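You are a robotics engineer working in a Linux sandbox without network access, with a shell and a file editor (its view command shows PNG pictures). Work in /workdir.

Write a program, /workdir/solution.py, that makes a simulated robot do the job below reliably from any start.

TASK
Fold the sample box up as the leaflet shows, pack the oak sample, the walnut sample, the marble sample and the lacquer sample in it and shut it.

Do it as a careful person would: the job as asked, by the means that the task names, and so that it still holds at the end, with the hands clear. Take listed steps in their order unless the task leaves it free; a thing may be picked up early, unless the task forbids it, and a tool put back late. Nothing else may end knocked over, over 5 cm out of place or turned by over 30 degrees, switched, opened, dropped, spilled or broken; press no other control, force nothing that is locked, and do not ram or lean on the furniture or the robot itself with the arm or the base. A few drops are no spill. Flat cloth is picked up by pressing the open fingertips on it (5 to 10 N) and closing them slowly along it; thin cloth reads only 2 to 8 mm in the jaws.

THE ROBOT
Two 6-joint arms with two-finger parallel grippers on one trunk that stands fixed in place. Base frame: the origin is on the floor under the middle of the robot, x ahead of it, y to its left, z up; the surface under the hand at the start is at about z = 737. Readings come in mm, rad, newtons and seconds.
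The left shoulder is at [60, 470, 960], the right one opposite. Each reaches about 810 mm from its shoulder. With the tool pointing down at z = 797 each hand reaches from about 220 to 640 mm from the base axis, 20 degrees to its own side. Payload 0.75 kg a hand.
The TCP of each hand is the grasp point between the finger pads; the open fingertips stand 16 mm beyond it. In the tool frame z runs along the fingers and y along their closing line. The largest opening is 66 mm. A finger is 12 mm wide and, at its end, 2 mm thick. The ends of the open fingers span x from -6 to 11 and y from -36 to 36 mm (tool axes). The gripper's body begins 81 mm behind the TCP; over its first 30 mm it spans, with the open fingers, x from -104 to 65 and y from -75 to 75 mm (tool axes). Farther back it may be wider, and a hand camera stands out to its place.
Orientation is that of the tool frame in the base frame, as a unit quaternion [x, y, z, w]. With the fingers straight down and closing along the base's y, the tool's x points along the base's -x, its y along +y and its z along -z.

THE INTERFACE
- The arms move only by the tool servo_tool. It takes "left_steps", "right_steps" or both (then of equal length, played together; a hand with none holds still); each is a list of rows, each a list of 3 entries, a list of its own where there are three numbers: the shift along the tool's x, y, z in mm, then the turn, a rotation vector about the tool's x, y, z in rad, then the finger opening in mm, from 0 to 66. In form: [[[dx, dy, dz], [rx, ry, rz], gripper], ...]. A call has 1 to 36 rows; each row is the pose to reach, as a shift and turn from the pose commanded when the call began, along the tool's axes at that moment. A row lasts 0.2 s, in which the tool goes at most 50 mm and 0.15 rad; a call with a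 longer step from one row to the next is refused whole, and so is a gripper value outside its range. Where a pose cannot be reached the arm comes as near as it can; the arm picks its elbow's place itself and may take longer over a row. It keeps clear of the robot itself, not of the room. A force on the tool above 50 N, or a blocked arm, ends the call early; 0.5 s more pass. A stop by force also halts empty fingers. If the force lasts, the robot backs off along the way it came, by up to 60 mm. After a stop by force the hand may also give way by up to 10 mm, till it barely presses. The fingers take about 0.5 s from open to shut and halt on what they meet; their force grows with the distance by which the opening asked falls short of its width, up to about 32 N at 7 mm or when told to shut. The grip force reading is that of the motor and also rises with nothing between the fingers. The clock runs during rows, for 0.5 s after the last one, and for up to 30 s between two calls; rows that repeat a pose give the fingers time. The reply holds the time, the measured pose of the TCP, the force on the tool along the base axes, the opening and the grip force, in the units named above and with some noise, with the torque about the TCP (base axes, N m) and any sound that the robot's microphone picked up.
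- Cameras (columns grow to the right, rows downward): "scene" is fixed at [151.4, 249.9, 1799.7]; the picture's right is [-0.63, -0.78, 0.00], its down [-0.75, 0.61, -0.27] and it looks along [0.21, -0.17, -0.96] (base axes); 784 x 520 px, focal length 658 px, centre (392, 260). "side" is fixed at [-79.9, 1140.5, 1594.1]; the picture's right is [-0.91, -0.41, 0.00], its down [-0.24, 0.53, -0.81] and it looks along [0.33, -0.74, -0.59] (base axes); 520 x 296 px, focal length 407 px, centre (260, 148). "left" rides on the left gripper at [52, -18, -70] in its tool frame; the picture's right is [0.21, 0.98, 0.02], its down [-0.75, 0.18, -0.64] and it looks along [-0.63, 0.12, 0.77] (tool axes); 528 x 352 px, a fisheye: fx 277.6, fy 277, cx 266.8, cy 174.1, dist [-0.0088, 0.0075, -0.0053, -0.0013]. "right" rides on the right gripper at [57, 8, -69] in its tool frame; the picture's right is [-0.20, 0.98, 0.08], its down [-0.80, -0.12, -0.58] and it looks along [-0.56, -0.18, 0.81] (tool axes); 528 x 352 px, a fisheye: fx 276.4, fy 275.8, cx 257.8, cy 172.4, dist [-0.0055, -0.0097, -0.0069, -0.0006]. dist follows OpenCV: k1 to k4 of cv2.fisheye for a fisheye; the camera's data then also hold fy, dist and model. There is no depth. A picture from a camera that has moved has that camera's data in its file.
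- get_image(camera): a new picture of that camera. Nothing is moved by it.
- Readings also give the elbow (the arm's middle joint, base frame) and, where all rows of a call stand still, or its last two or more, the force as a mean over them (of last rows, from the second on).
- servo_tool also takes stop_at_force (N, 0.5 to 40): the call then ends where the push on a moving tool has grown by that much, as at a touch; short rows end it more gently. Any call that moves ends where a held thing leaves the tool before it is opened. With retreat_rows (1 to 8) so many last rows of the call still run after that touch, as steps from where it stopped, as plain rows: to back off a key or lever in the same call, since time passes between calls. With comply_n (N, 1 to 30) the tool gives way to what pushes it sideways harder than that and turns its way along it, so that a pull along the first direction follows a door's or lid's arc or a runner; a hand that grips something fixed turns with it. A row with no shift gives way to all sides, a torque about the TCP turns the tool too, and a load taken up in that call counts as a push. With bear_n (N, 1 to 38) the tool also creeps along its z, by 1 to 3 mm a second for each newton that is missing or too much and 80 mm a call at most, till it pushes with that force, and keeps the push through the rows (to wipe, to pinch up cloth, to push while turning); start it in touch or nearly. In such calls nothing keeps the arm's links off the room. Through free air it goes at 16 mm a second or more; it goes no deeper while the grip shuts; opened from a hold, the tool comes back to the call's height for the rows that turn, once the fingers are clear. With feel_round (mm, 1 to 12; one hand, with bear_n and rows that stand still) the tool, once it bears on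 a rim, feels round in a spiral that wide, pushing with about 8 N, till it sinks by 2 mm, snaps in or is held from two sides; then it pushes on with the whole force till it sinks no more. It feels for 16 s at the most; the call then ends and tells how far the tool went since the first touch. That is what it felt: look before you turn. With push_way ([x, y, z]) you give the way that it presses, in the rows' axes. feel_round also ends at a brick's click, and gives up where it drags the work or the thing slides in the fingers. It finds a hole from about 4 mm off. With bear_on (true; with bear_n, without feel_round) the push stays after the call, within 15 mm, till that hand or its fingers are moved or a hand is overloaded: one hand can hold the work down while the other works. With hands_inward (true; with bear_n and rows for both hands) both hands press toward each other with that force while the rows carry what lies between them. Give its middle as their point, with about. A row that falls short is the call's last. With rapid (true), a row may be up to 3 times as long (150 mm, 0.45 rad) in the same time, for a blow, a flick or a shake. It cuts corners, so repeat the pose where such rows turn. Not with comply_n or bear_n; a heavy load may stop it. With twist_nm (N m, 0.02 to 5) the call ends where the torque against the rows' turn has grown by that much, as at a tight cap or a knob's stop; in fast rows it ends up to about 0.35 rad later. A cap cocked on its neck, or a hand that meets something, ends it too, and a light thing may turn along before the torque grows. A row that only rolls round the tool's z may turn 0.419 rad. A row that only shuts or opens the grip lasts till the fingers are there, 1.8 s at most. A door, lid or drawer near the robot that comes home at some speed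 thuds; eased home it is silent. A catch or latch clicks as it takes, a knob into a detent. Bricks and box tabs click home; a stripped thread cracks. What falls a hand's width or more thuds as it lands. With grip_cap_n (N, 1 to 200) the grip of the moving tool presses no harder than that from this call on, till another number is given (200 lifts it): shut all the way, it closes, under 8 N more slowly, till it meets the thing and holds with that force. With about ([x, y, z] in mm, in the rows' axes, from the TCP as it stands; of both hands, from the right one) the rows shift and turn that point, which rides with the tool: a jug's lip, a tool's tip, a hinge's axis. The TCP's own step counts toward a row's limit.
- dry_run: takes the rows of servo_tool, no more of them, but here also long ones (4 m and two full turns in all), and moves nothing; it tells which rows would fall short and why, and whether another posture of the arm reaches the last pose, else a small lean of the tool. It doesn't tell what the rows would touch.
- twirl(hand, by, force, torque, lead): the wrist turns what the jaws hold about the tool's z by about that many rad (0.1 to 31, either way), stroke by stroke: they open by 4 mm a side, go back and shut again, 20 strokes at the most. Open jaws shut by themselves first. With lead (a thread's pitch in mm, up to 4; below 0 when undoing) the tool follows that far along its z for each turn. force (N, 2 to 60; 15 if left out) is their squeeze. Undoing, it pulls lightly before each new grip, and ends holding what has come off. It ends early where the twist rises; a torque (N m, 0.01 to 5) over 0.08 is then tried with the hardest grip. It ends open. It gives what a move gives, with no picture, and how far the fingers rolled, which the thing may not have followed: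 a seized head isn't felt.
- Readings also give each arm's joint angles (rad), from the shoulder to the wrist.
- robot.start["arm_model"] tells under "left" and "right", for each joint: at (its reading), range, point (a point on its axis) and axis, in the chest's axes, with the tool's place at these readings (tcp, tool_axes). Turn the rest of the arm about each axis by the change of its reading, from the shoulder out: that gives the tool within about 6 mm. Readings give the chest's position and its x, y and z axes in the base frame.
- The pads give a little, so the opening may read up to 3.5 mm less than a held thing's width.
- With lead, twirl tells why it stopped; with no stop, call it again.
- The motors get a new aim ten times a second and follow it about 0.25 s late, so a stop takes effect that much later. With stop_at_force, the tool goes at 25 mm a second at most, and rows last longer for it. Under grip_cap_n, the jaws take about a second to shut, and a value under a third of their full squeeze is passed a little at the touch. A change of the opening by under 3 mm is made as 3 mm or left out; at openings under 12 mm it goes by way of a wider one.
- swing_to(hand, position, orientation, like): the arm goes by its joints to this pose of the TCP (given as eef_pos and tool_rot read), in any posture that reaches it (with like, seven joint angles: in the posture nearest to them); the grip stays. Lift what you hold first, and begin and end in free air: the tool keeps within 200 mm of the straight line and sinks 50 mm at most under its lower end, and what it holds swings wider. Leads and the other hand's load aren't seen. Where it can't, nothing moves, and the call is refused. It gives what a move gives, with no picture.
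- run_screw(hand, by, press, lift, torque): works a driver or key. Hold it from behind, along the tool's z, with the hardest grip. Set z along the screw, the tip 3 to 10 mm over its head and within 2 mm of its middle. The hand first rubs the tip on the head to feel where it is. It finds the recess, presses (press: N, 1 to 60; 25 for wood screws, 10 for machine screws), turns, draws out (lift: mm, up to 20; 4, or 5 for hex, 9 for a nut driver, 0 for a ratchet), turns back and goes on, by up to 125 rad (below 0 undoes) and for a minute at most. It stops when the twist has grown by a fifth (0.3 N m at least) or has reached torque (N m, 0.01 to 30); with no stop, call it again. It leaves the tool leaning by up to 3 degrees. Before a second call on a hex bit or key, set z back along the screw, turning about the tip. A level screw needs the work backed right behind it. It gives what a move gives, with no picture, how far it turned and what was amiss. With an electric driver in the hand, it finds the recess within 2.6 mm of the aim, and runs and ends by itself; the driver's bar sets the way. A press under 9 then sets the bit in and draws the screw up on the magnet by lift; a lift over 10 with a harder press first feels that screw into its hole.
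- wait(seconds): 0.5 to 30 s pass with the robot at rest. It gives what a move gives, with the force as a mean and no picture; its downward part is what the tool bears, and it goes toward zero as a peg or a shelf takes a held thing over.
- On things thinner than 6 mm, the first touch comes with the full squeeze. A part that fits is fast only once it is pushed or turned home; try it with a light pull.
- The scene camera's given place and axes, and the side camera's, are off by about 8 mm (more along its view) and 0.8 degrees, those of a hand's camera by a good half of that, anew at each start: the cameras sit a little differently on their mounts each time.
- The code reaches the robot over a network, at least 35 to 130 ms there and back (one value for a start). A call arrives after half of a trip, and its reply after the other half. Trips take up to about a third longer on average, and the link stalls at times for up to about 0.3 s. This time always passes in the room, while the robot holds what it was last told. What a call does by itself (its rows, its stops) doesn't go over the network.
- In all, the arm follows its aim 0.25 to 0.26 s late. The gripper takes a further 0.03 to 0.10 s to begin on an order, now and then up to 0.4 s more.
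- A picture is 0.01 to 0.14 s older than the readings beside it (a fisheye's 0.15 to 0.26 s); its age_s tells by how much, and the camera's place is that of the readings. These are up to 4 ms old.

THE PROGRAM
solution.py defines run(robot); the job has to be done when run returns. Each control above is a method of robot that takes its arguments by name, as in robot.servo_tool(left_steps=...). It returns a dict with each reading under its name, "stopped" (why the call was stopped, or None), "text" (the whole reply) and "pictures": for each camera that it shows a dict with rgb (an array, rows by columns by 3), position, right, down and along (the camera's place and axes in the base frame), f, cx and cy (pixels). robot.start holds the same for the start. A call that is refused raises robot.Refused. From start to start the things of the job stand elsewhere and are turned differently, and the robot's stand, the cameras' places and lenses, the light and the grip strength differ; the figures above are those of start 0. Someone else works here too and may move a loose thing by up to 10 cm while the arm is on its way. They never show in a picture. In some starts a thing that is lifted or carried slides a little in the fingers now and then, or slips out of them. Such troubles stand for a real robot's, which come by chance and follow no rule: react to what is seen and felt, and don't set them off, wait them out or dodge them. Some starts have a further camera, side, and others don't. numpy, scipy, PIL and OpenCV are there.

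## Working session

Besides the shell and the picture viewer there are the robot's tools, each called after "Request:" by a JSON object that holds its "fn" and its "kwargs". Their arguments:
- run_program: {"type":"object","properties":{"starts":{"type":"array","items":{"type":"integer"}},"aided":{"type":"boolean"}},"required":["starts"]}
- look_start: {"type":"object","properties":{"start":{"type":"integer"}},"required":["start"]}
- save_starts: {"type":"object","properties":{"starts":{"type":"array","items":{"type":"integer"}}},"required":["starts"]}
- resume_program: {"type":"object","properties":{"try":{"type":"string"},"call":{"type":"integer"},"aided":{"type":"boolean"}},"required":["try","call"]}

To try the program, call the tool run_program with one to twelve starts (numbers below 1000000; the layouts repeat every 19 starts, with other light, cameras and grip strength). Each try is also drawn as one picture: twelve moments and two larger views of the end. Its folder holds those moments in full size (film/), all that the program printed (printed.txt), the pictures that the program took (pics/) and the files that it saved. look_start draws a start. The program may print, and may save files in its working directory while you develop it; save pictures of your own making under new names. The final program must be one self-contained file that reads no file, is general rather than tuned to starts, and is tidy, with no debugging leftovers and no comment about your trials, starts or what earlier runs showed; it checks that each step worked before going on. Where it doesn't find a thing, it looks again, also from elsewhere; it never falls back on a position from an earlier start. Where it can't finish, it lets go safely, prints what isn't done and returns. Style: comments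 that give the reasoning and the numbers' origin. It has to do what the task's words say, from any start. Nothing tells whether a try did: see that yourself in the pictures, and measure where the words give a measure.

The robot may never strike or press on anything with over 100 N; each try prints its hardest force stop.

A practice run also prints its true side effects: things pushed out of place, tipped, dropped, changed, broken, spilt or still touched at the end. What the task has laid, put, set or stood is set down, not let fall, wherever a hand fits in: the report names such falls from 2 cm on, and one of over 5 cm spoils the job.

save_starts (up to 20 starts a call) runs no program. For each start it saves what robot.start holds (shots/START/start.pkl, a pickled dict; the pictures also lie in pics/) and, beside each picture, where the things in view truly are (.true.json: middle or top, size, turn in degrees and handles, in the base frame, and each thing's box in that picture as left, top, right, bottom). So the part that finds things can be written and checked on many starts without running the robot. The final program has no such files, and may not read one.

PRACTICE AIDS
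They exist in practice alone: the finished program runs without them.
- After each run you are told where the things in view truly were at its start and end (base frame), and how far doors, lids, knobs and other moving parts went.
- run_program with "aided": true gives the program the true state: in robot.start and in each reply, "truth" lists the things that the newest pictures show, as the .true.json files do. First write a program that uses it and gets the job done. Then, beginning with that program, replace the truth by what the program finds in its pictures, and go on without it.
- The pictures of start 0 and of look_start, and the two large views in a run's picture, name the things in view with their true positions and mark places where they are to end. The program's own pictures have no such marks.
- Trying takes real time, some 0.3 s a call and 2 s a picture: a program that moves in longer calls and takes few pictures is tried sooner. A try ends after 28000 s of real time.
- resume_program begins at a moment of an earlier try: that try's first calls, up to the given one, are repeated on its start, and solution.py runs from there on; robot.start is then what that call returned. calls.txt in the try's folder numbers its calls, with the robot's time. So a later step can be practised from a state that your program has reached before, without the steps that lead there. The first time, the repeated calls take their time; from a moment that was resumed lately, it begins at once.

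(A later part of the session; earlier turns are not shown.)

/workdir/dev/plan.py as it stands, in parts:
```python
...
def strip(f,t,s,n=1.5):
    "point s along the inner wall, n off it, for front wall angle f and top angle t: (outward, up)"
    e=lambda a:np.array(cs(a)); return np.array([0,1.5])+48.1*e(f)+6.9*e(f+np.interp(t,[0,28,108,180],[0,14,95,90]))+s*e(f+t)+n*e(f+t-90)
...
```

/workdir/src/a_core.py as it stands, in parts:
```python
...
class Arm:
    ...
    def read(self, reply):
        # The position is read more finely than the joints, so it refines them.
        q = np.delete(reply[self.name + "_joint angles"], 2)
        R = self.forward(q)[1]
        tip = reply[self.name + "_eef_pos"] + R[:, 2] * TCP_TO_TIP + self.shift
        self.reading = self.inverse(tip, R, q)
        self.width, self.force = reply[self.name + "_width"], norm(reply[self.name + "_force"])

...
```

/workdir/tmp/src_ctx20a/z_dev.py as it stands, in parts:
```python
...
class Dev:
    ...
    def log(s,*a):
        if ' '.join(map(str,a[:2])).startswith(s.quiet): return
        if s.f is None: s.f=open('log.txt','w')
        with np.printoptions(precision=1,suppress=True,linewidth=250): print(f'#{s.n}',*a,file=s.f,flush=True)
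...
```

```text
start 5013: the program ran to its end; ended at 1897 s after 789 calls; force stops 1, the hardest at 50 N; side effects: none; picture: runs/159_start5013/film.png
truly, at the start (base frame, mm): sample box middle [477.0, 244.0, 733.0], turned -3.0 degrees; oak sample middle [411.0, -27.0, 740.0], turned -142.0 degrees; sample box inside top [477.0, 245.0, 734.0], turned -3.0 degrees; walnut sample middle [282.0, -92.0, 740.0], turned 72.0 degrees; marble sample middle [298.0, 6.0, 740.0], turned -16.0 degrees; lacquer sample middle [535.0, -5.0, 740.0], turned 61.0 degrees; sample box left side middle [361.0, 249.0, 733.0], turned to 0.0 degrees (shut 90.0, open 0.0); sample box left front ear middle [356.0, 137.0, 733.0], turned to -0.0 degrees (shut 90.0, open 0.0); sample box front wall middle [472.0, 133.0, 733.0], turned to -0.0 degrees (shut 90.0, open 0.0); sample box wall top middle [471.0, 106.0, 733.0], turned to -0.0 degrees (shut 90.0, open 0.0); sample box inner wall middle [469.0, 79.0, 733.0], turned to 0.0 degrees (shut 90.0, open 0.0); sample box left back ear middle [367.0, 359.0, 733.0], turned to 0.0 degrees (shut 90.0, open 0.0); sample box back wall middle [482.0, 354.0, 733.0], turned to -0.0 degrees (shut 90.0, open 0.0); sample box right side middle [592.0, 239.0, 733.0], turned to 0.0 degrees (shut 90.0, open 0.0); sample box right front ear middle [587.0, 126.0, 733.0], turned to -0.0 degrees (shut 90.0, open 0.0); sample box right back ear middle [597.0, 349.0, 733.0], turned to 0.0 degrees (shut 90.0, open 0.0)
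truly, at the end (base frame, mm): sample box middle [396.0, -33.0, 733.0], turned -2.0 degrees; oak sample middle [428.0, 7.0, 743.0], turned 179.0 degrees; sample box inside top [396.0, -31.0, 734.0], turned -2.0 degrees; walnut sample middle [364.0, 7.0, 743.0], turned 177.0 degrees; marble sample middle [430.0, -64.0, 743.0], turned 0.0 degrees; lacquer sample middle [362.0, -59.0, 743.0], turned -3.0 degrees; sample box wall top middle [392.0, -116.0, 781.0], turned to 88.6 degrees (shut 90.0, open 0.0); sample box left front ear middle [330.0, -113.0, 757.0], turned to 89.6 degrees (shut 90.0, open 0.0); sample box front wall middle [392.0, -119.0, 757.0], turned to 89.4 degrees (shut 90.0, open 0.0); sample box inner wall middle [392.0, -112.0, 757.0], turned to 90.5 degrees (shut 90.0, open 0.0); sample box lid flap middle [392.0, -108.0, 761.0], turned to 86.9 degrees (shut 90.0, open 0.0); sample box right front ear middle [454.0, -119.0, 757.0], turned to 89.6 degrees (shut 90.0, open 0.0); sample box left back ear middle [335.0, 54.0, 757.0], turned to 89.4 degrees (shut 90.0, open 0.0); sample box back wall middle [399.0, 55.0, 757.0], turned to 87.4 degrees (shut 90.0, open 0.0); sample box left side middle [304.0, -29.0, 757.0], turned to 89.6 degrees (shut 90.0, open 0.0); sample box left lid wing middle [310.0, -25.0, 762.0], turned to 92.7 degrees (shut 90.0, open 0.0)
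truly, parts that move: sample box left side turns from 90 (shut) to 0 (open) degrees: 0 at the start, 0 to 136.4 on the way, 89.6 at the end; sample box left front ear turns from 90 (shut) to 0 (open) degrees: -0 at the start, -3.9 to 143.1 on the way, 89.6 at the end; sample box front wall turns from 90 (shut) to 0 (open) degrees: -0 at the start, -0.1 to 90.6 on the way, 89.4 at the end; sample box wall top turns from 90 (shut) to 0 (open) degrees: -0 at the start, -0 to 94.1 on the way, 88.6 at the end; sample box inner wall turns from 90 (shut) to 0 (open) degrees: 0 at the start, -0.2 to 120.7 on the way, 90.5 at the end; sample box left back ear turns from 90 (shut) to 0 (open) degrees: 0 at the start, -3.8 to 154.4 on the way, 89.4 at the end; sample box back wall turns from 90 (shut) to 0 (open) degrees: -0 at the start, -1.9 to 90.6 on the way, 87.4 at the end; sample box right side turns from 90 (shut) to 0 (open) degrees: 0 at the start, 0 to 129.6 on the way, 89.6 at the end

start 5014: the program ran to its end; ended at 2085 s after 874 calls; force stops 1, the hardest at 58 N; side effects: none; picture: runs/159_start5014/film.png
truly, at the start (base frame, mm): sample box middle [377.0, 114.0, 732.0], turned 15.0 degrees; oak sample middle [571.0, -119.0, 740.0], turned 102.0 degrees; sample box inside top [377.0, 116.0, 734.0], turned 15.0 degrees; walnut sample middle [369.0, -152.0, 740.0], turned 68.0 degrees; marble sample middle [468.0, -107.0, 740.0], turned -100.0 degrees; lacquer sample middle [302.0, -263.0, 740.0], turned -154.0 degrees; sample box inner wall middle [420.0, -45.0, 732.0], turned to 0.0 degrees (shut 90.0, open 0.0); sample box wall top middle [413.0, -19.0, 732.0], turned to -0.0 degrees (shut 90.0, open 0.0); sample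 box left front ear middle [295.0, -24.0, 732.0], turned to -0.0 degrees (shut 90.0, open 0.0); sample box front wall middle [406.0, 7.0, 732.0], turned to -0.0 degrees (shut 90.0, open 0.0); sample box left side middle [266.0, 84.0, 732.0], turned to 0.0 degrees (shut 90.0, open 0.0); sample box left back ear middle [237.0, 191.0, 732.0], turned to 0.0 degrees (shut 90.0, open 0.0); sample box back wall middle [349.0, 221.0, 732.0], turned to -0.0 degrees (shut 90.0, open 0.0); sample box right front ear middle [518.0, 36.0, 732.0], turned to -0.0 degrees (shut 90.0, open 0.0); sample box right side middle [489.0, 144.0, 732.0], turned to 0.0 degrees (shut 90.0, open 0.0); sample box left lid wing middle [218.0, 299.0, 732.0], turned to 0.0 degrees (shut 90.0, open 0.0)
truly, at the end (base frame, mm): sample box middle [405.0, -15.0, 732.0], turned 0.0 degrees; oak sample middle [438.0, 26.0, 743.0], turned -179.0 degrees; sample box inside top [405.0, -13.0, 734.0], turned 0.0 degrees; walnut sample middle [369.0, 25.0, 743.0], turned -180.0 degrees; marble sample middle [371.0, -45.0, 743.0], turned -1.0 degrees; lacquer sample middle [437.0, -48.0, 743.0], turned 179.0 degrees; sample box left front ear middle [343.0, -99.0, 757.0], turned to 89.6 degrees (shut 90.0, open 0.0); sample box wall top middle [405.0, -99.0, 780.0], turned to 90.2 degrees (shut 90.0, open 0.0); sample box front wall middle [405.0, -102.0, 756.0], turned to 89.4 degrees (shut 90.0, open 0.0); sample box inner wall middle [405.0, -95.0, 757.0], turned to 88.9 degrees (shut 90.0, open 0.0); sample box lid flap middle [405.0, -90.0, 760.0], turned to 86.9 degrees (shut 90.0, open 0.0); sample box left back ear middle [339.0, 68.0, 756.0], turned to 89.4 degrees (shut 90.0, open 0.0); sample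 box right front ear middle [467.0, -98.0, 757.0], turned to 89.6 degrees (shut 90.0, open 0.0); sample box back wall middle [404.0, 73.0, 756.0], turned to 87.4 degrees (shut 90.0, open 0.0); sample box left side middle [313.0, -16.0, 756.0], turned to 89.6 degrees (shut 90.0, open 0.0); sample box left lid wing middle [319.0, -12.0, 762.0], turned to 93.2 degrees (shut 90.0, open 0.0)
truly, parts that move: sample box inner wall turns from 90 (shut) to 0 (open) degrees: 0 at the start, -0.9 to 110 on the way, 88.9 at the end; sample box wall top turns from 90 (shut) to 0 (open) degrees: -0 at the start, -0 to 94.2 on the way, 90.2 at the end; sample box left front ear turns from 90 (shut) to 0 (open) degrees: -0 at the start, -3.4 to 143.7 on the way, 89.6 at the end; sample box front wall turns from 90 (shut) to 0 (open) degrees: -0 at the start, -0.1 to 90.5 on the way, 89.4 at the end; sample box left side turns from 90 (shut) to 0 (open) degrees: 0 at the start, 0 to 136.1 on the way, 89.6 at the end; sample box left back ear turns from 90 (shut) to 0 (open) degrees: 0 at the start, -3.3 to 153.5 on the way, 89.4 at the end; sample box back wall turns from 90 (shut) to 0 (open) degrees: -0 at the start, -0.5 to 90.6 on the way, 87.4 at the end; sample box right front ear turns from 90 (shut) to 0 (open) degrees: -0 at the start, -0.3 to 142.4 on the way, 89.6 at the end

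start 5015: the program ran to its end; ended at 2028 s after 848 calls; force stops 0; side effects: none; picture: runs/159_start5015/film.png
truly, at the start (base frame, mm): sample box middle [333.0, 52.0, 734.0], turned -7.0 degrees; oak sample middle [384.0, -182.0, 743.0], turned -89.0 degrees; sample box inside top [333.0, 54.0, 736.0], turned -7.0 degrees; walnut sample middle [507.0, -234.0, 743.0], turned 175.0 degrees; marble sample middle [267.0, -312.0, 743.0], turned -133.0 degrees; lacquer sample middle [491.0, -394.0, 743.0], turned -43.0 degrees; sample box right side middle [448.0, 39.0, 734.0], turned to 0.0 degrees (shut 90.0, open 0.0); sample box back wall middle [346.0, 162.0, 734.0], turned to -0.0 degrees (shut 90.0, open 0.0); sample box front wall middle [320.0, -58.0, 734.0], turned to -0.0 degrees (shut 90.0, open 0.0); sample box left side middle [218.0, 66.0, 734.0], turned to 0.0 degrees (shut 90.0, open 0.0); sample box right back ear middle [461.0, 148.0, 734.0], turned to 0.0 degrees (shut 90.0, open 0.0); sample box wall top middle [317.0, -85.0, 734.0], turned to -0.0 degrees (shut 90.0, open 0.0); sample box right front ear middle [435.0, -73.0, 734.0], turned to -0.0 degrees (shut 90.0, open 0.0); sample box left back ear middle [231.0, 175.0, 734.0], turned to 0.0 degrees (shut 90.0, open 0.0); sample box inner wall middle [314.0, -112.0, 734.0], turned to 0.0 degrees (shut 90.0, open 0.0); sample box left front ear middle [205.0, -46.0, 734.0], turned to -0.0 degrees (shut 90.0, open 0.0)
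truly, at the end (base frame, mm): sample box middle [386.0, -39.0, 734.0], turned 2.0 degrees; oak sample middle [419.0, 6.0, 746.0], turned 1.0 degrees; sample box inside top [385.0, -37.0, 736.0], turned 2.0 degrees; walnut sample middle [352.0, 3.0, 746.0], turned 180.0 degrees; marble sample middle [354.0, -63.0, 746.0], turned -179.0 degrees; lacquer sample middle [419.0, -70.0, 746.0], turned 0.0 degrees; sample box wall top middle [388.0, -122.0, 783.0], turned to 86.7 degrees (shut 90.0, open 0.0); sample box left front ear middle [325.0, -124.0, 759.0], turned to 89.6 degrees (shut 90.0, open 0.0); sample box front wall middle [388.0, -125.0, 759.0], turned to 89.4 degrees (shut 90.0, open 0.0); sample box inner wall middle [388.0, -118.0, 759.0], turned to 92.4 degrees (shut 90.0, open 0.0); sample box lid flap middle [388.0, -114.0, 763.0], turned to 86.9 degrees (shut 90.0, open 0.0); sample box right front ear middle [450.0, -120.0, 759.0], turned to 89.6 degrees (shut 90.0, open 0.0); sample box left back ear middle [319.0, 43.0, 759.0], turned to 89.4 degrees (shut 90.0, open 0.0); sample box left side middle [294.0, -41.0, 759.0], turned to 89.6 degrees (shut 90.0, open 0.0); sample box left lid wing middle [299.0, -37.0, 764.0], turned to 92.6 degrees (shut 90.0, open 0.0); sample box back wall middle [383.0, 49.0, 759.0], turned to 87.4 degrees (shut 90.0, open 0.0)
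truly, parts that move: sample box right side turns from 90 (shut) to 0 (open) degrees: 0 at the start, 0 to 128.3 on the way, 89.5 at the end; sample box back wall turns from 90 (shut) to 0 (open) degrees: -0 at the start, -2.6 to 90.6 on the way, 87.4 at the end; sample box front wall turns from 90 (shut) to 0 (open) degrees: -0 at the start, -0.1 to 90.6 on the way, 89.4 at the end; sample box left side turns from 90 (shut) to 0 (open) degrees: 0 at the start, 0 to 131.7 on the way, 89.6 at the end; sample box right back ear turns from 90 (shut) to 0 (open) degrees: 0 at the start, 0 to 159.8 on the way, 89.4 at the end; sample box wall top turns from 90 (shut) to 0 (open) degrees: -0 at the start, -0 to 94.1 on the way, 86.7 at the end; sample box right front ear turns from 90 (shut) to 0 (open) degrees: -0 at the start, -0 to 148.3 on the way, 89.6 at the end; sample box left back ear turns from 90 (shut) to 0 (open) degrees: 0 at the start, 0 to 155.1 on the way, 89.4 at the end

start 5016: the program did not end by itself; ended at 1248 s after 584 calls; force stops 0; side effects: none; picture: runs/159_start5016/film.png
truly, at the start (base frame, mm): sample box middle [489.0, 228.0, 738.0], turned 12.0 degrees; oak sample middle [308.0, -141.0, 746.0], turned -9.0 degrees; sample box inside top [488.0, 230.0, 740.0], turned 12.0 degrees; walnut sample middle [508.0, -53.0, 746.0], turned 55.0 degrees; marble sample middle [348.0, -17.0, 746.0], turned -122.0 degrees; lacquer sample middle [447.0, -187.0, 746.0], turned -153.0 degrees; sample box left side middle [376.0, 204.0, 738.0], turned to 0.0 degrees (shut 90.0, open 0.0); sample box left back ear middle [353.0, 311.0, 738.0], turned to 0.0 degrees (shut 90.0, open 0.0); sample box left front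 ear middle [399.0, 94.0, 738.0], turned to -0.0 degrees (shut 90.0, open 0.0); sample box back wall middle [465.0, 336.0, 738.0], turned to -0.0 degrees (shut 90.0, open 0.0); sample box front wall middle [512.0, 120.0, 738.0], turned to -0.0 degrees (shut 90.0, open 0.0); sample box wall top middle [518.0, 93.0, 738.0], turned to -0.0 degrees (shut 90.0, open 0.0); sample box inner wall middle [523.0, 66.0, 738.0], turned to 0.0 degrees (shut 90.0, open 0.0); sample box left lid wing middle [339.0, 420.0, 738.0], turned to 0.0 degrees (shut 90.0, open 0.0); sample box right side middle [602.0, 252.0, 738.0], turned to 0.0 degrees (shut 90.0, open 0.0); sample box lid middle [443.0, 439.0, 738.0], turned to 0.0 degrees (shut 90.0, open 0.0)
truly, at the end (base frame, mm): sample box middle [404.0, -42.0, 738.0], turned 0.0 degrees; oak sample middle [553.0, -220.0, 746.0], turned -65.0 degrees; sample box inside top [404.0, -40.0, 740.0], turned 0.0 degrees; walnut sample middle [592.0, -298.0, 746.0], turned 108.0 degrees; marble sample middle [598.0, -128.0, 746.0], turned -60.0 degrees; lacquer sample middle [484.0, -272.0, 746.0], turned -65.0 degrees; sample box left back ear middle [336.0, 41.0, 766.0], turned to 91.3 degrees (shut 90.0, open 0.0); sample box left side middle [309.0, -42.0, 762.0], turned to 80.9 degrees (shut 90.0, open 0.0); sample box right back ear middle [473.0, 39.0, 766.0], turned to 94.6 degrees (shut 90.0, open 0.0); sample box back wall middle [404.0, 69.0, 738.0], turned to -0.0 degrees (shut 90.0, open 0.0); sample box inner wall middle [404.0, -135.0, 793.0], turned to 61.8 degrees (shut 90.0, open 0.0); sample box left front ear middle [338.0, -127.0, 767.0], turned to 84.7 degrees (shut 90.0, open 0.0); sample box right side middle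 [499.0, -42.0, 762.0], turned to 81.3 degrees (shut 90.0, open 0.0); sample box wall top middle [404.0, -157.0, 780.0], turned to 41.3 degrees (shut 90.0, open 0.0); sample box front wall middle [404.0, -143.0, 758.0], turned to 52.8 degrees (shut 90.0, open 0.0); sample box lid middle [405.0, 175.0, 738.0], turned to 0.0 degrees (shut 90.0, open 0.0)
truly, parts that move: sample box left side turns from 90 (shut) to 0 (open) degrees: 0 at the start, 0 to 135.4 on the way, 80.9 at the end; sample box left back ear turns from 90 (shut) to 0 (open) degrees: 0 at the start, -2.1 to 153.9 on the way, 91.3 at the end; sample box left front ear turns from 90 (shut) to 0 (open) degrees: -0 at the start, -2.1 to 142 on the way, 84.7 at the end; sample box back wall turns from 90 (shut) to 0 (open) degrees: -0 at the start, -0.1 to 3.6 on the way, -0 at the end; sample box front wall turns from 90 (shut) to 0 (open) degrees: -0 at the start, -0.1 to 93.5 on the way, 52.8 at the end; sample box wall top turns from 90 (shut) to 0 (open) degrees: -0 at the start, -0 to 79.4 on the way, 41.3 at the end; sample box inner wall turns from 90 (shut) to 0 (open) degrees: 0 at the start, -0.3 to 109 on the way, 61.8 at the end; sample box left lid wing turns from 90 (shut) to 0 (open) degrees: 0 at the start, 0 to 0.6 on the way, 0.6 at the end

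start 5017: the program ran to its end; ended at 1909 s after 808 calls; force stops 0; side effects: none; picture: runs/159_start5017/film.png
truly, at the start (base frame, mm): sample box middle [373.0, 128.0, 738.0], turned -12.0 degrees; oak sample middle [449.0, -283.0, 745.0], turned 145.0 degrees; sample box inside top [373.0, 130.0, 740.0], turned -12.0 degrees; walnut sample middle [561.0, -149.0, 745.0], turned -105.0 degrees; marble sample middle [254.0, -151.0, 745.0], turned -112.0 degrees; lacquer sample middle [224.0, -258.0, 745.0], turned 69.0 degrees; sample box front wall middle [350.0, 20.0, 738.0], turned to -0.0 degrees (shut 90.0, open 0.0); sample box wall top middle [345.0, -7.0, 738.0], turned to -0.0 degrees (shut 90.0, open 0.0); sample box left side middle [260.0, 152.0, 738.0], turned to 0.0 degrees (shut 90.0, open 0.0); sample box left front ear middle [237.0, 42.0, 738.0], turned to -0.0 degrees (shut 90.0, open 0.0); sample box inner wall middle [339.0, -33.0, 738.0], turned to 0.0 degrees (shut 90.0, open 0.0); sample box right side middle [486.0, 105.0, 738.0], turned to 0.0 degrees (shut 90.0, open 0.0); sample box back wall middle [395.0, 237.0, 738.0], turned to -0.0 degrees (shut 90.0, open 0.0); sample box right front ear middle [463.0, -5.0, 738.0], turned to -0.0 degrees (shut 90.0, open 0.0); sample box left back ear middle [282.0, 260.0, 738.0], turned to 0.0 degrees (shut 90.0, open 0.0); sample box right back ear middle [508.0, 213.0, 738.0], turned to 0.0 degrees (shut 90.0, open 0.0)
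truly, at the end (base frame, mm): sample box middle [387.0, -42.0, 738.0], turned -1.0 degrees; oak sample middle [422.0, -2.0, 748.0], turned 180.0 degrees; sample box inside top [387.0, -40.0, 740.0], turned -1.0 degrees; walnut sample middle [357.0, 1.0, 748.0], turned -1.0 degrees; marble sample middle [354.0, -73.0, 748.0], turned -1.0 degrees; lacquer sample middle [420.0, -72.0, 748.0], turned 0.0 degrees; sample box wall top middle [385.0, -125.0, 786.0], turned to 88.4 degrees (shut 90.0, open 0.0); sample box left front ear middle [323.0, -124.0, 762.0], turned to 89.6 degrees (shut 90.0, open 0.0); sample box front wall middle [385.0, -128.0, 762.0], turned to 89.4 degrees (shut 90.0, open 0.0); sample box inner wall middle [385.0, -121.0, 763.0], turned to 90.7 degrees (shut 90.0, open 0.0); sample box lid flap middle [385.0, -117.0, 767.0], turned to 87.0 degrees (shut 90.0, open 0.0); sample box right front ear middle [448.0, -127.0, 762.0], turned to 89.6 degrees (shut 90.0, open 0.0); sample box left back ear middle [325.0, 43.0, 762.0], turned to 89.4 degrees (shut 90.0, open 0.0); sample box left side middle [296.0, -40.0, 762.0], turned to 89.6 degrees (shut 90.0, open 0.0); sample box left lid wing middle [301.0, -36.0, 768.0], turned to 92.6 degrees (shut 90.0, open 0.0); sample box lid middle [387.0, -35.0, 786.0], turned to 92.6 degrees (shut 90.0, open 0.0)
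truly, parts that move: sample box front wall turns from 90 (shut) to 0 (open) degrees: -0 at the start, -0.1 to 90.6 on the way, 89.4 at the end; sample box wall top turns from 90 (shut) to 0 (open) degrees: -0 at the start, -0.1 to 93.9 on the way, 88.4 at the end; sample box left side turns from 90 (shut) to 0 (open) degrees: 0 at the start, 0 to 132.4 on the way, 89.6 at the end; sample box left front ear turns from 90 (shut) to 0 (open) degrees: -0 at the start, -0.3 to 145.1 on the way, 89.6 at the end; sample box inner wall turns from 90 (shut) to 0 (open) degrees: 0 at the start, -0.3 to 119.4 on the way, 90.7 at the end; sample box right side turns from 90 (shut) to 0 (open) degrees: 0 at the start, 0 to 132.4 on the way, 89.6 at the end; sample box back wall turns from 90 (shut) to 0 (open) degrees: -0 at the start, -0.2 to 90.6 on the way, 87.4 at the end; sample box right front ear turns from 90 (shut) to 0 (open) degrees: -0 at the start, -0.3 to 146.7 on the way, 89.6 at the end

start 5018: the program ran to its end; ended at 2877 s after 1255 calls; force stops 0; side effects: none; picture: runs/159_start5018/film.png
truly, at the start (base frame, mm): sample box middle [481.0, 190.0, 733.0], turned 13.0 degrees; oak sample middle [457.0, -168.0, 740.0], turned -19.0 degrees; sample box inside top [480.0, 191.0, 734.0], turned 13.0 degrees; walnut sample middle [305.0, -159.0, 740.0], turned 94.0 degrees; marble sample middle [531.0, -239.0, 740.0], turned -91.0 degrees; lacquer sample middle [364.0, -62.0, 740.0], turned -152.0 degrees; sample box left side middle [368.0, 164.0, 733.0], turned to 0.0 degrees (shut 90.0, open 0.0); sample box left front ear middle [392.0, 55.0, 733.0], turned to -0.0 degrees (shut 90.0, open 0.0); sample box inner wall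 middle [517.0, 29.0, 733.0], turned to 0.0 degrees (shut 90.0, open 0.0); sample box left back ear middle [344.0, 272.0, 733.0], turned to 0.0 degrees (shut 90.0, open 0.0); sample box front wall middle [505.0, 81.0, 733.0], turned to -0.0 degrees (shut 90.0, open 0.0); sample box wall top middle [511.0, 55.0, 733.0], turned to -0.0 degrees (shut 90.0, open 0.0); sample box back wall middle [457.0, 298.0, 733.0], turned to -0.0 degrees (shut 90.0, open 0.0); sample box left lid wing middle [330.0, 381.0, 733.0], turned to 0.0 degrees (shut 90.0, open 0.0); sample box right side middle [594.0, 215.0, 733.0], turned to 0.0 degrees (shut 90.0, open 0.0); sample box right front ear middle [618.0, 105.0, 733.0], turned to -0.0 degrees (shut 90.0, open 0.0)
truly, at the end (base frame, mm): sample box middle [400.0, -32.0, 733.0], turned 2.0 degrees; oak sample middle [490.0, -322.0, 740.0], turned -73.0 degrees; sample box inside top [400.0, -30.0, 735.0], turned 2.0 degrees; walnut sample middle [269.0, -273.0, 740.0], turned 132.0 degrees; marble sample middle [531.0, -239.0, 740.0], turned -91.0 degrees; lacquer sample middle [594.0, -321.0, 740.0], turned -74.0 degrees; sample box lid flap middle [388.0, 285.0, 733.0], turned to 0.3 degrees (shut 90.0, open 0.0); sample box left lid wing middle [286.0, 183.0, 733.0], turned to 0.0 degrees (shut 90.0, open 0.0); sample box inner wall middle [405.0, -159.0, 769.0], turned to 76.7 degrees (shut 90.0, open 0.0); sample box lid middle [392.0, 184.0, 733.0], turned to 0.0 degrees (shut 90.0, open 0.0); sample box wall top middle [406.0, -168.0, 746.0], turned to 28.7 degrees (shut 90.0, open 0.0); sample box left front ear middle [337.0, -120.0, 761.0], turned to 84.8 degrees (shut 90.0, open 0.0); sample box front wall middle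 [405.0, -142.0, 738.0], turned to 12.7 degrees (shut 90.0, open 0.0); sample box right lid wing middle [497.0, 191.0, 733.0], turned to 0.1 degrees (shut 90.0, open 0.0); sample box right front ear middle [473.0, -121.0, 762.0], turned to 73.3 degrees (shut 90.0, open 0.0); sample box left back ear middle [329.0, 48.0, 761.0], turned to 91.8 degrees (shut 90.0, open 0.0)
truly, parts that move: sample box left side turns from 90 (shut) to 0 (open) degrees: 0 at the start, 0 to 136.3 on the way, 81.4 at the end; sample box left front ear turns from 90 (shut) to 0 (open) degrees: -0 at the start, -3.8 to 142.7 on the way, 84.8 at the end; sample box inner wall turns from 90 (shut) to 0 (open) degrees: 0 at the start, -0.3 to 134.5 on the way, 76.7 at the end; sample box left back ear turns from 90 (shut) to 0 (open) degrees: 0 at the start, -3.8 to 154.4 on the way, 91.8 at the end; sample box front wall turns from 90 (shut) to 0 (open) degrees: -0 at the start, -0.1 to 90.9 on the way, 12.7 at the end; sample box wall top turns from 90 (shut) to 0 (open) degrees: -0 at the start, -0 to 57.6 on the way, 28.7 at the end; sample box back wall turns from 90 (shut) to 0 (open) degrees: -0 at the start, -2.7 to 2.1 on the way, -0 at the end; sample box left lid wing turns from 90 (shut) to 0 (open) degrees: 0 at the start, 0 to 0 on the way, 0 at the end
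Could not fold and lock the front wall: something is in the right hand's way.

start 5097: the program ran to its end; ended at 2566 s after 1085 calls; force stops 0; side effects: none; picture: runs/159_start5097/film.png
truly, at the start (base frame, mm): sample box middle [304.0, 249.0, 746.0], turned 48.0 degrees; oak sample middle [579.0, 3.0, 753.0], turned 156.0 degrees; sample box inside top [303.0, 250.0, 748.0], turned 48.0 degrees; walnut sample middle [547.0, -100.0, 753.0], turned -81.0 degrees; marble sample middle [604.0, 117.0, 753.0], turned -145.0 degrees; lacquer sample middle [442.0, -23.0, 753.0], turned 88.0 degrees; sample box front wall middle [387.0, 176.0, 746.0], turned to -0.0 degrees (shut 90.0, open 0.0); sample box left front ear middle [311.0, 88.0, 746.0], turned to -0.0 degrees (shut 90.0, open 0.0); sample box left side middle [227.0, 163.0, 746.0], turned to 0.0 degrees (shut 90.0, open 0.0); sample box wall top middle [407.0, 157.0, 746.0], turned to -0.0 degrees (shut 90.0, open 0.0); sample box inner wall middle [427.0, 140.0, 746.0], turned to 0.0 degrees (shut 90.0, open 0.0); sample box right front ear middle [465.0, 261.0, 746.0], turned to -0.0 degrees (shut 90.0, open 0.0); sample box right side middle [381.0, 336.0, 746.0], turned to 0.0 degrees (shut 90.0, open 0.0); sample box back wall middle [221.0, 323.0, 746.0], turned to -0.0 degrees (shut 90.0, open 0.0); sample box left back ear middle [145.0, 236.0, 746.0], turned to 0.0 degrees (shut 90.0, open 0.0); sample box right back ear middle [298.0, 409.0, 746.0], turned to 0.0 degrees (shut 90.0, open 0.0)
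truly, at the end (base frame, mm): sample box middle [406.0, -13.0, 746.0], turned 7.0 degrees; oak sample middle [437.0, 29.0, 756.0], turned -173.0 degrees; sample box inside top [405.0, -11.0, 748.0], turned 7.0 degrees; walnut sample middle [368.0, 19.0, 756.0], turned 7.0 degrees; marble sample middle [379.0, -48.0, 756.0], turned -172.0 degrees; lacquer sample middle [444.0, -40.0, 756.0], turned -173.0 degrees; leaflet middle [492.0, 554.0, 877.0], turned -49.0 degrees; sample box left front ear middle [355.0, -103.0, 770.0], turned to 89.6 degrees (shut 90.0, open 0.0); sample box wall top middle [416.0, -95.0, 794.0], turned to 90.0 degrees (shut 90.0, open 0.0); sample box front wall middle [417.0, -99.0, 770.0], turned to 89.4 degrees (shut 90.0, open 0.0); sample box inner wall middle [416.0, -92.0, 771.0], turned to 89.1 degrees (shut 90.0, open 0.0); sample box lid flap middle [415.0, -87.0, 774.0], turned to 86.8 degrees (shut 90.0, open 0.0); sample box left back ear middle [331.0, 62.0, 770.0], turned to 89.4 degrees (shut 90.0, open 0.0); sample box back wall middle [394.0, 74.0, 770.0], turned to 87.3 degrees (shut 90.0, open 0.0); sample box right back ear middle [459.0, 79.0, 770.0], turned to 89.4 degrees (shut 90.0, open 0.0); sample box right front ear middle [478.0, -87.0, 770.0], turned to 89.6 degrees (shut 90.0, open 0.0)
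truly, parts that move: sample box front wall turns from 90 (shut) to 0 (open) degrees: -0 at the start, -0.1 to 93.4 on the way, 89.4 at the end; sample box left front ear turns from 90 (shut) to 0 (open) degrees: -0 at the start, -1.1 to 144.4 on the way, 89.6 at the end; sample box left side turns from 90 (shut) to 0 (open) degrees: 0 at the start, 0 to 134.7 on the way, 89.7 at the end; sample box wall top turns from 90 (shut) to 0 (open) degrees: -0 at the start, -0 to 94 on the way, 90 at the end; sample box inner wall turns from 90 (shut) to 0 (open) degrees: 0 at the start, -0.4 to 131.8 on the way, 89.1 at the end; sample box right front ear turns from 90 (shut) to 0 (open) degrees: -0 at the start, -2.7 to 150.9 on the way, 89.6 at the end; sample box right side turns from 90 (shut) to 0 (open) degrees: 0 at the start, 0 to 135.7 on the way, 89.7 at the end; sample box back wall turns from 90 (shut) to 0 (open) degrees: -0 at the start, -1.2 to 90.6 on the way, 87.3 at the end

start 5026: the program ran to its end; ended at 1165 s after 518 calls; force stops 0; side effects: none; picture: runs/159_start5026/film.png
truly, at the start (base frame, mm): sample box middle [321.0, 123.0, 738.0], turned 24.0 degrees; oak sample middle [631.0, -154.0, 745.0], turned 67.0 degrees; sample box inside top [321.0, 124.0, 740.0], turned 24.0 degrees; walnut sample middle [515.0, 144.0, 745.0], turned -55.0 degrees; marble sample middle [453.0, -104.0, 745.0], turned -92.0 degrees; lacquer sample middle [536.0, -8.0, 745.0], turned 119.0 degrees; leaflet middle [585.0, 408.0, 869.0], turned -50.0 degrees; sample box right back ear middle [381.0, 271.0, 738.0], turned to 0.0 degrees (shut 90.0, open 0.0); sample box right side middle [427.0, 170.0, 738.0], turned to 0.0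 degrees (shut 90.0, open 0.0); sample box right lid wing middle [327.0, 366.0, 738.0], turned to 0.0 degrees (shut 90.0, open 0.0); sample box back wall middle [276.0, 224.0, 738.0], turned to -0.0 degrees (shut 90.0, open 0.0); sample box inner wall middle [389.0, -28.0, 738.0], turned to 0.0 degrees (shut 90.0, open 0.0); sample box lid middle [232.0, 320.0, 738.0], turned to 0.0 degrees (shut 90.0, open 0.0); sample box left front ear middle [262.0, -27.0, 738.0], turned to -0.0 degrees (shut 90.0, open 0.0); sample box right front ear middle [473.0, 68.0, 738.0], turned to -0.0 degrees (shut 90.0, open 0.0); sample box wall top middle [378.0, -3.0, 738.0], turned to -0.0 degrees (shut 90.0, open 0.0)
truly, at the end (base frame, mm): sample box middle [322.0, 124.0, 738.0], turned 24.0 degrees; oak sample middle [631.0, -154.0, 745.0], turned 67.0 degrees; sample box inside top [321.0, 125.0, 740.0], turned 24.0 degrees; walnut sample middle [515.0, 144.0, 745.0], turned -55.0 degrees; marble sample middle [551.0, -223.0, 745.0], turned -63.0 degrees; lacquer sample middle [578.0, 21.0, 745.0], turned 121.0 degrees; sample box right lid wing middle [328.0, 367.0, 738.0], turned to 0.0 degrees (shut 90.0, open 0.0); sample box lid middle [233.0, 321.0, 738.0], turned to -0.0 degrees (shut 90.0, open 0.0); sample box lid flap middle [191.0, 413.0, 738.0], turned to -0.0 degrees (shut 90.0, open 0.0); sample box right back ear middle [382.0, 272.0, 738.0], turned to 0.0 degrees (shut 90.0, open 0.0); sample box back wall middle [276.0, 225.0, 738.0], turned to 0.0 degrees (shut 90.0, open 0.0); sample box left lid wing middle [135.0, 280.0, 738.0], turned to 0.0 degrees (shut 90.0, open 0.0); leaflet middle [585.0, 408.0, 869.0], turned -50.0 degrees; sample box left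 back ear middle [171.0, 176.0, 738.0], turned to 0.0 degrees (shut 90.0, open 0.0); sample box right side middle [427.0, 172.0, 738.0], turned to 0.0 degrees (shut 90.0, open 0.0); sample box left side middle [217.0, 76.0, 738.0], turned to 0.0 degrees (shut 90.0, open 0.0)
truly, parts that move: sample box right back ear turns from 90 (shut) to 0 (open) degrees: 0 at the start, 0 to 0 on the way, 0 at the end; sample box right side turns from 90 (shut) to 0 (open) degrees: 0 at the start, 0 to 0 on the way, 0 at the end; sample box right lid wing turns from 90 (shut) to 0 (open) degrees: 0 at the start, 0 to 0 on the way, 0 at the end; sample box back wall turns from 90 (shut) to 0 (open) degrees: -0 at the start, -0 to -0 on the way, 0 at the end; sample box inner wall turns from 90 (shut) to 0 (open) degrees: 0 at the start, 0 to 0.2 on the way, 0.2 at the end; sample box lid turns from 90 (shut) to 0 (open) degrees: 0 at the start, 0 to 0 on the way, -0 at the end; sample box left front ear turns from 90 (shut) to 0 (open) degrees: -0 at the start, -0 to -0 on the way, 0 at the end; sample box right front ear turns from 90 (shut) to 0 (open) degrees: -0 at the start, -0 to -0 on the way, 0 at the end
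Could not calibrate the hands: no hand can carry the lacquer sample.

start 5028: the program ran to its end; ended at 2107 s after 951 calls; force stops 0; side effects: none; picture: runs/159_start5028/film.png
truly, at the start (base frame, mm): sample box middle [275.0, 244.0, 739.0], turned 43.0 degrees; oak sample middle [517.0, 18.0, 746.0], turned -51.0 degrees; sample box inside top [274.0, 245.0, 740.0], turned 43.0 degrees; walnut sample middle [426.0, 23.0, 746.0], turned -90.0 degrees; marble sample middle [566.0, 128.0, 746.0], turned -27.0 degrees; lacquer sample middle [546.0, 226.0, 746.0], turned -101.0 degrees; leaflet middle [486.0, 574.0, 870.0], turned -42.0 degrees; sample box right back ear middle [284.0, 403.0, 739.0], turned to 0.0 degrees (shut 90.0, open 0.0); sample box left front ear middle [268.0, 83.0, 739.0], turned to -0.0 degrees (shut 90.0, open 0.0); sample box right side middle [360.0, 323.0, 739.0], turned to 0.0 degrees (shut 90.0, open 0.0); sample box inner wall middle [388.0, 123.0, 739.0], turned to 0.0 degrees (shut 90.0, open 0.0); sample box wall top middle [370.0, 143.0, 739.0], turned to -0.0 degrees (shut 90.0, open 0.0); sample box front wall middle [351.0, 163.0, 739.0], turned to -0.0 degrees (shut 90.0, open 0.0); sample box right lid wing middle [202.0, 476.0, 739.0], turned to 0.0 degrees (shut 90.0, open 0.0); sample box right front ear middle [437.0, 241.0, 739.0], turned to -0.0 degrees (shut 90.0, open 0.0); sample box back wall middle [200.0, 324.0, 739.0], turned to -0.0 degrees (shut 90.0, open 0.0)
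truly, at the end (base frame, mm): sample box middle [429.0, 18.0, 739.0], turned 20.0 degrees; oak sample middle [450.0, 69.0, 749.0], turned 21.0 degrees; sample box inside top [428.0, 20.0, 740.0], turned 20.0 degrees; walnut sample middle [386.0, 48.0, 749.0], turned 21.0 degrees; marble sample middle [409.0, -14.0, 749.0], turned 22.0 degrees; lacquer sample middle [475.0, 1.0, 749.0], turned -159.0 degrees; leaflet middle [486.0, 574.0, 870.0], turned -42.0 degrees; sample box back wall middle [399.0, 101.0, 763.0], turned to 87.3 degrees (shut 90.0, open 0.0); sample box left back ear middle [340.0, 75.0, 763.0], turned to 89.4 degrees (shut 90.0, open 0.0); sample box left front ear middle [398.0, -81.0, 763.0], turned to 89.6 degrees (shut 90.0, open 0.0); sample box right back ear middle [461.0, 119.0, 763.0], turned to 89.4 degrees (shut 90.0, open 0.0); sample box wall top middle [457.0, -60.0, 787.0], turned to 89.7 degrees (shut 90.0, open 0.0); sample box front wall middle [458.0, -63.0, 763.0], turned to 89.4 degrees (shut 90.0, open 0.0); sample box inner wall middle [456.0, -57.0, 763.0], turned to 89.4 degrees (shut 90.0, open 0.0); sample box lid flap middle [454.0, -52.0, 767.0], turned to 87.0 degrees (shut 90.0, open 0.0); sample box left side middle [343.0, -13.0, 763.0], turned to 89.6 degrees (shut 90.0, open 0.0)
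truly, parts that move: sample box right back ear turns from 90 (shut) to 0 (open) degrees: 0 at the start, -0.3 to 158.5 on the way, 89.4 at the end; sample box left front ear turns from 90 (shut) to 0 (open) degrees: -0 at the start, -1.3 to 144.4 on the way, 89.6 at the end; sample box right side turns from 90 (shut) to 0 (open) degrees: 0 at the start, 0 to 134.3 on the way, 89.6 at the end; sample box inner wall turns from 90 (shut) to 0 (open) degrees: 0 at the start, -0.4 to 123.7 on the way, 89.4 at the end; sample box wall top turns from 90 (shut) to 0 (open) degrees: -0 at the start, -0 to 94 on the way, 89.7 at the end; sample box front wall turns from 90 (shut) to 0 (open) degrees: -0 at the start, -0.1 to 92.3 on the way, 89.4 at the end; sample box right lid wing turns from 90 (shut) to 0 (open) degrees: 0 at the start, -0.7 to 148.9 on the way, 87.9 at the end; sample box right front ear turns from 90 (shut) to 0 (open) degrees: -0 at the start, -1.5 to 158.9 on the way, 89.6 at the end
```

```bash
cd /workdir; tail -20 runs/159_start5016/printed.txt; tail -4 runs/159_start5016/log.txt | cut -c1-200; tail -3 runs/159_start5016/calls.txt; cat > dev/frontsum.py <<'E'
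import glob,re,sys
for d in sorted(sum((glob.glob(f'/workdir/runs/{n}_*') for n in sys.argv[1:]),[])):
    try: L=open(d+'/log.txt').read()
    except: continue
    m=re.search(r'===== 9 .*?(===== 10|\Z)',L,re.S)
    if not m: continue
    out=[]
    for l in m[0].split('\n'):
        if ' pinch ' in l: out.append('P'+re.search(r' w([\d.]+)',l)[1])
        elif 'unjam' in l: out.append('u'+re.search(r' w([\d.]+)',l)[1])
        elif 'HOOK' in l: out.append('M'+l.split()[-1])
        elif 'dry_run' in l: out.append('d')
        elif ' rock ' in l: out.append('r')
        elif 'click' in l and 'SETBACK' not in l: out.append('C')
        elif 'SETBACK' in l: out.append('['+l.split('SETBACK')[1].strip()[:18]+']')
    n=int(re.search(r'start(\d+)',d)[1])
    print(d.split('/')[-1],'L%d'%(n%19),' '.join(out)[:260])
E
python3 dev/frontsum.py 159; grep -n "SETBACK\|sample " runs/159_start5026/log.txt | cut -c1-170 | head -30
```

```text
#570   curl lag -2,-1,-5 push 0,0,-3 w10.1 F14 err -1,2,1,0 WT=70 IW=108
#571   pinch lag -2,-1,-6 push 0,0,-3 w8.4 F11 err -1,2,1,0 
#571 HOOK mode 1
#571 SETBACK forced
582 1245.8 s get_image
583 1247.5 s servo_tool
584 1247.6 s get_image
159_start5010 L13 P18.2 u12.0 u8.5 M2 [forced] P8.3 C r r
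159_start5011 L14 [the right arm was ] P8.4 M0 r C r r
159_start5012 L15 P8.2 M1 [forced] P8.2 C r r
159_start5013 L16 P7.9 M1 [forced] P8.1 C r r
159_start5014 L17 P8.2 M2 [forced] P8.2 C r r
159_start5015 L18 P8.1 M2 [forced] P8.4 C r r
159_start5016 L0 P8.4 M1 [forced]
159_start5017 L1 P9.0 M2 [forced] P8.2 C r r
159_start5018 L2 P7.9 M2 [forced] [something is in th] [something is in th] [something is in th] [something is in th] [something is in th] [something is in th] [something is in th] [something is in th] [something is in th] [something is in th] [something is in th] [something i
159_start5028 L12 P8.1 M1 [forced] P8.1 d d C r r d d
159_start5097 L5 P8.7 M2 [forced] [something is in th] [something is in th] [something is in th] [something is in th] P8.4 d d C r r [the left arm was s] d d d
10:#51   sample marble [ 450. -102.] moved 3 0.96 err [-3.  2.] 0
11:#51 plan carry the marble sample right (0, 0, 1, 0) 43 43
12:#55   sample marble [ 451.5 -103.5] moved 2 0.97 err [-1.5  0.5] 0
16:#67   sample marble [ 550. -220.] moved 0 0.96 err [-1.  3.] 0
17:#69   sample lacquer [532.5  -7.5] moved 2 0.96 err [-3.5  0.5] 1
18:#69 plan carry the lacquer sample right (24, 0, 1, 0) 8 8
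20:#74 SETBACK the lacquer sample has moved
26:#99   sample lacquer [574.5  22.5] moved 2 0.96 err [-3.5  1.5] -1
27:#101   sample lacquer [574.5  22.5] moved 0 0.96 err [-3.5  1.5] -1
28:#103   sample lacquer [574.5  22.5] moved 0 0.96 err [-3.5  1.5] -1
29:#105   sample lacquer [574.5  22.5] moved 0 0.97 err [-3.5  1.5] -1
30:#107   sample lacquer [574.5  22.5] moved 0 0.97 err [-3.5  1.5] -1
31:#107 SETBACK no hand can carry the lacquer sample
34:#119   sample lacquer [574.5  22.5] moved 0 0.96 err [-3.5  1.5] -1
35:#121   sample lacquer [574.5  22.5] moved 0 0.96 err [-3.5  1.5] -1
36:#123   sample lacquer [574.5  22.5] moved 0 0.96 err [-3.5  1.5] -1
37:#125   sample lacquer [574.5  22.5] moved 0 0.97 err [-3.5  1.5] -1
38:#127   sample lacquer [574.5  22.5] moved 0 0.96 err [-3.5  1.5] -1
39:#127 SETBACK no hand can carry the lacquer sample
41:#139   sample oak [ 630. -153.] moved 3 0.96 err [-1.  1.] 1
42:#142   sample walnut [513. 144.] moved 3 0.96 err [-2.  0.] -1
43:#145   sample marble [ 550.  -221.5] moved 2 0.96 err [-1.   1.5] -1
44:#147   sample lacquer [574.5  22.5] moved 0 0.96 err [-3.5  1.5] -1
46:#149   sample lacquer [576.   22.5] moved 2 0.96 err [-2.   1.5] -1
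47:#151   sample lacquer [574.5  22.5] moved 2 0.96 err [-3.5  1.5] -1
48:#153   sample lacquer [574.5  22.5] moved 0 0.96 err [-3.5  1.5] -1
49:#155   sample lacquer [574.5  22.5] moved 0 0.97 err [-3.5  1.5] -1
50:#157   sample lacquer [574.5  22.5] moved 0 0.96 err [-3.5  1.5] -1
51:#157 SETBACK no hand can carry the lacquer sample
54:#169   sample lacquer [576.   22.5] moved 2 0.96 err [-2.   1.5] -1
```

```bash
cd /workdir && ls -la runs/159_start5016 | tail -30 | cut -c25-; free -g; nproc; cat dev/load.py; cat dev/trk.py | head -30
```

```text
nt  678580 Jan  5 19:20 look_0313.pkz
nt  668268 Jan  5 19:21 look_0342.pkz
nt  660079 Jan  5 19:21 look_0351.pkz
nt  666146 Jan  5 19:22 look_0369.pkz
nt  683694 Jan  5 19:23 look_0383.pkz
nt  678734 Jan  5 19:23 look_0393.pkz
nt  680266 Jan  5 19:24 look_0407.pkz
nt  676522 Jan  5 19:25 look_0419.pkz
nt  709715 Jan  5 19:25 look_0433.pkz
nt  727072 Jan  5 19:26 look_0469.pkz
nt  736538 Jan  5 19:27 look_0484.pkz
nt  750613 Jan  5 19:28 look_0495.pkz
nt  750003 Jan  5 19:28 look_0507.pkz
nt  719473 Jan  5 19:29 look_0531.pkz
nt  724518 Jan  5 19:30 look_0543.pkz
nt 1379377 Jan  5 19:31 look_0584.pkz
nt   12288 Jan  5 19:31 pics
nt       0 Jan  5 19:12 printed.txt
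nt 7469702 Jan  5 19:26 sightings.pkz
nt  137376 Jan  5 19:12 solution.py
nt    2177 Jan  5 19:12 state_0.pkz
nt   61247 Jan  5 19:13 state_1.pkz
nt   61444 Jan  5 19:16 state_2.pkz
nt   61554 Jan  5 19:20 state_3.pkz
nt   61551 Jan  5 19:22 state_4.pkz
nt   61577 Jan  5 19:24 state_5.pkz
nt   61603 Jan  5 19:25 state_6.pkz
nt   61686 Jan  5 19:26 state_7.pkz
nt   61723 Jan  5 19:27 state_8.pkz
nt   61695 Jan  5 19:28 state_9.pkz
               total        used        free      shared  buff/cache   available
Mem:               3           0           3           0           0           3
Swap:              0           0           0
2
import glob,json,pickle,sys,time
for _f in sorted(glob.glob('/workdir/src/*.py')): exec(compile(open(_f).read(),_f,'exec'))
from PIL import Image
np.set_printoptions(precision=2,suppress=True,linewidth=220)
DEV.f=sys.stdout
class Fake:
    Refused=KeyError
    def __init__(s,n):
        s.start=pickle.load(open(f'/workdir/shots/{n}/start.pkl','rb')); s.T={}
        for f in glob.glob(f'/workdir/shots/{n}/pics/*.true.json'):
            for t in json.load(open(f))['things']: s.T[t['name']]=t
def sheet(ims,cols,out='/workdir/tmp/s.png'):
    ims=list(ims); ims+=[ims[0]*0]*(-len(ims)%cols)
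    Image.fromarray(np.vstack([np.hstack(ims[i:i+cols]) for i in range(0,len(ims),cols)])).save(out)
def replay(d):
    rec,T=pickle.load(open(d+'/rec.pkl','rb'))
    class R: start=rec[0]
    rig=Rig(R); V0=[View(p,rig,getattr(rig,k,None)) for k,p in rec[0]['pictures'].items()]; M={v.arm.name:v.on_tool for v in V0 if v.arm}; V=[]
    def home(a): a.reading=a.posture(Pose(vec(290,330*a.side,960),hand_axes(90),66))
    for r in rec[1:]:
        (k,p),=r['pictures'].items(); [home(a) for a in rig.arms]; a=getattr(rig,k,None)
        if a:
            Rt=from_rotvec(to_rotvec(vec(p['right'],p['down'],p['along']).T))@M[k][1].T; a.reading=a.posture(Pose(p['position']-Rt@M[k][0],Rt,66))
        V.append(View(p,rig,a))
    for v in V0: v.learn_colours(WORK_AREA.at_height(737))
    b=Blank([0,0,737],0); search_blank(V0,b)
    for v in V0+V: v.learn_colours(WORK_AREA.at_height(737),b.to_base(np.mgrid[-80:80:10,-170:300:10,3:4].T[0]))
    return rig,V0,V,T,b
def overlay(v,b,e=None):
    im=v.rgb.copy(); im[v.hidden>0]=im[v.hidden>0]//2+[60,0,0]
    for u in v.project(b.rim()[0]): cv2.circle(im,tuple(np.round(np.clip(u,-999,999)).astype(int).tolist()),0,(255,0,255),-1)
    for u in (e or find_edges(v,b,4)).uv: cv2.circle(im,tuple(np.round(u).astype(int).tolist()),1,(0,255,0),-1)
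    return im
def load_look(f):
    st,vs,T,fresh=pickle.loads(zlib.decompress(open(f,'rb').read())); C={}; b=thaw(st,C); views=thaw(vs,C)
    rim,outward,_=b.blank.rim()
    for v in views: v.develop(); v.learn_colours(b.table.bare(b.blank),(rim-10*outward)[None])
    t=T.get('sample box')
    true=t and Blank([*t['centre'][:2],b.blank.place[2]],t['yaw'],{n:T[n]['now'] for n in PANELS if 'now' in T.get(n,{})})
    return b,views,true,fresh
exec(open('/workdir/dev/load.py').read())
import multiprocessing as mp
cv2.setNumThreads(1)
def one(a):
    f,mode=a
    b,views,true,fresh=load_look(f); k=b.blank; rng=np.random.default_rng(len(f)+int(f[-8:-4])); un=dict(b.unsure)
    if k.angle['back wall']>5: un.update({n:un.get(n,k.angle[n]+25) for n in('back wall','lid','flap')})
    if true.angle['wall top']>70: un={n:v for n,v in un.items() if n[:5] not in('front','wall ','inner')}; k.angle.update({'wall top':79,'inner wall':100})
    if k.angle['wall top']==0: k.angle['wall top']=k.angle['inner wall']/4; k.angle['inner wall']*=.75
    if mode:
        k.place[:2]+=rng.normal(0,6,2); k.yaw+=rng.normal(0,1.5)
        for n in un: k.angle[n]=rng.uniform(0,90) if n not in('lid','flap','wall top') else k.angle[n]+rng.normal(0,10)
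    t=time.time(); share=track(views,k,un,b.table); t=time.time()-t
    d=k.to_box(true.place); bad={n:k.angle[n]-true.angle[n] for n in PANELS if n in fresh}
    if 'wall top' in bad and 'inner wall' in bad: bad['inner wall']+=bad.pop('wall top')
    worst=max(map(abs,bad.values()),default=0)
    return (worst>4 or norm(d)>2.5 or share<0.7,f"{f[14:17]}.{f.split('start')[1].split('/')[0]}.{f[-8:-4]} m{mode} {share:.2f} {t:.0f}s err {d[0]:.0f},{d[1]:.0f},{k.yaw-true.yaw:.0f} un {','.join(map(abbr,dict.fromkeys(un)))} "+' '.join(f"{abbr(n)}={true.angle[n]:.0f}({k.angle[n]:.0f})" for n,e in bad.items() if abs(e)>3))
if __name__=='__main__':
    fs=[f for r in sys.argv[2:] for f in sorted(glob.glob(f'/workdir/runs/{r}*/look_*'))]
    with mp.Pool() as p: R=p.map(one,[(f,int(m)) for f in fs for m in sys.argv[1]],1)
    for bad,s in R:
        if bad: print(s)
    print(sum(b for b,_ in R),'bad of',len(R))
```

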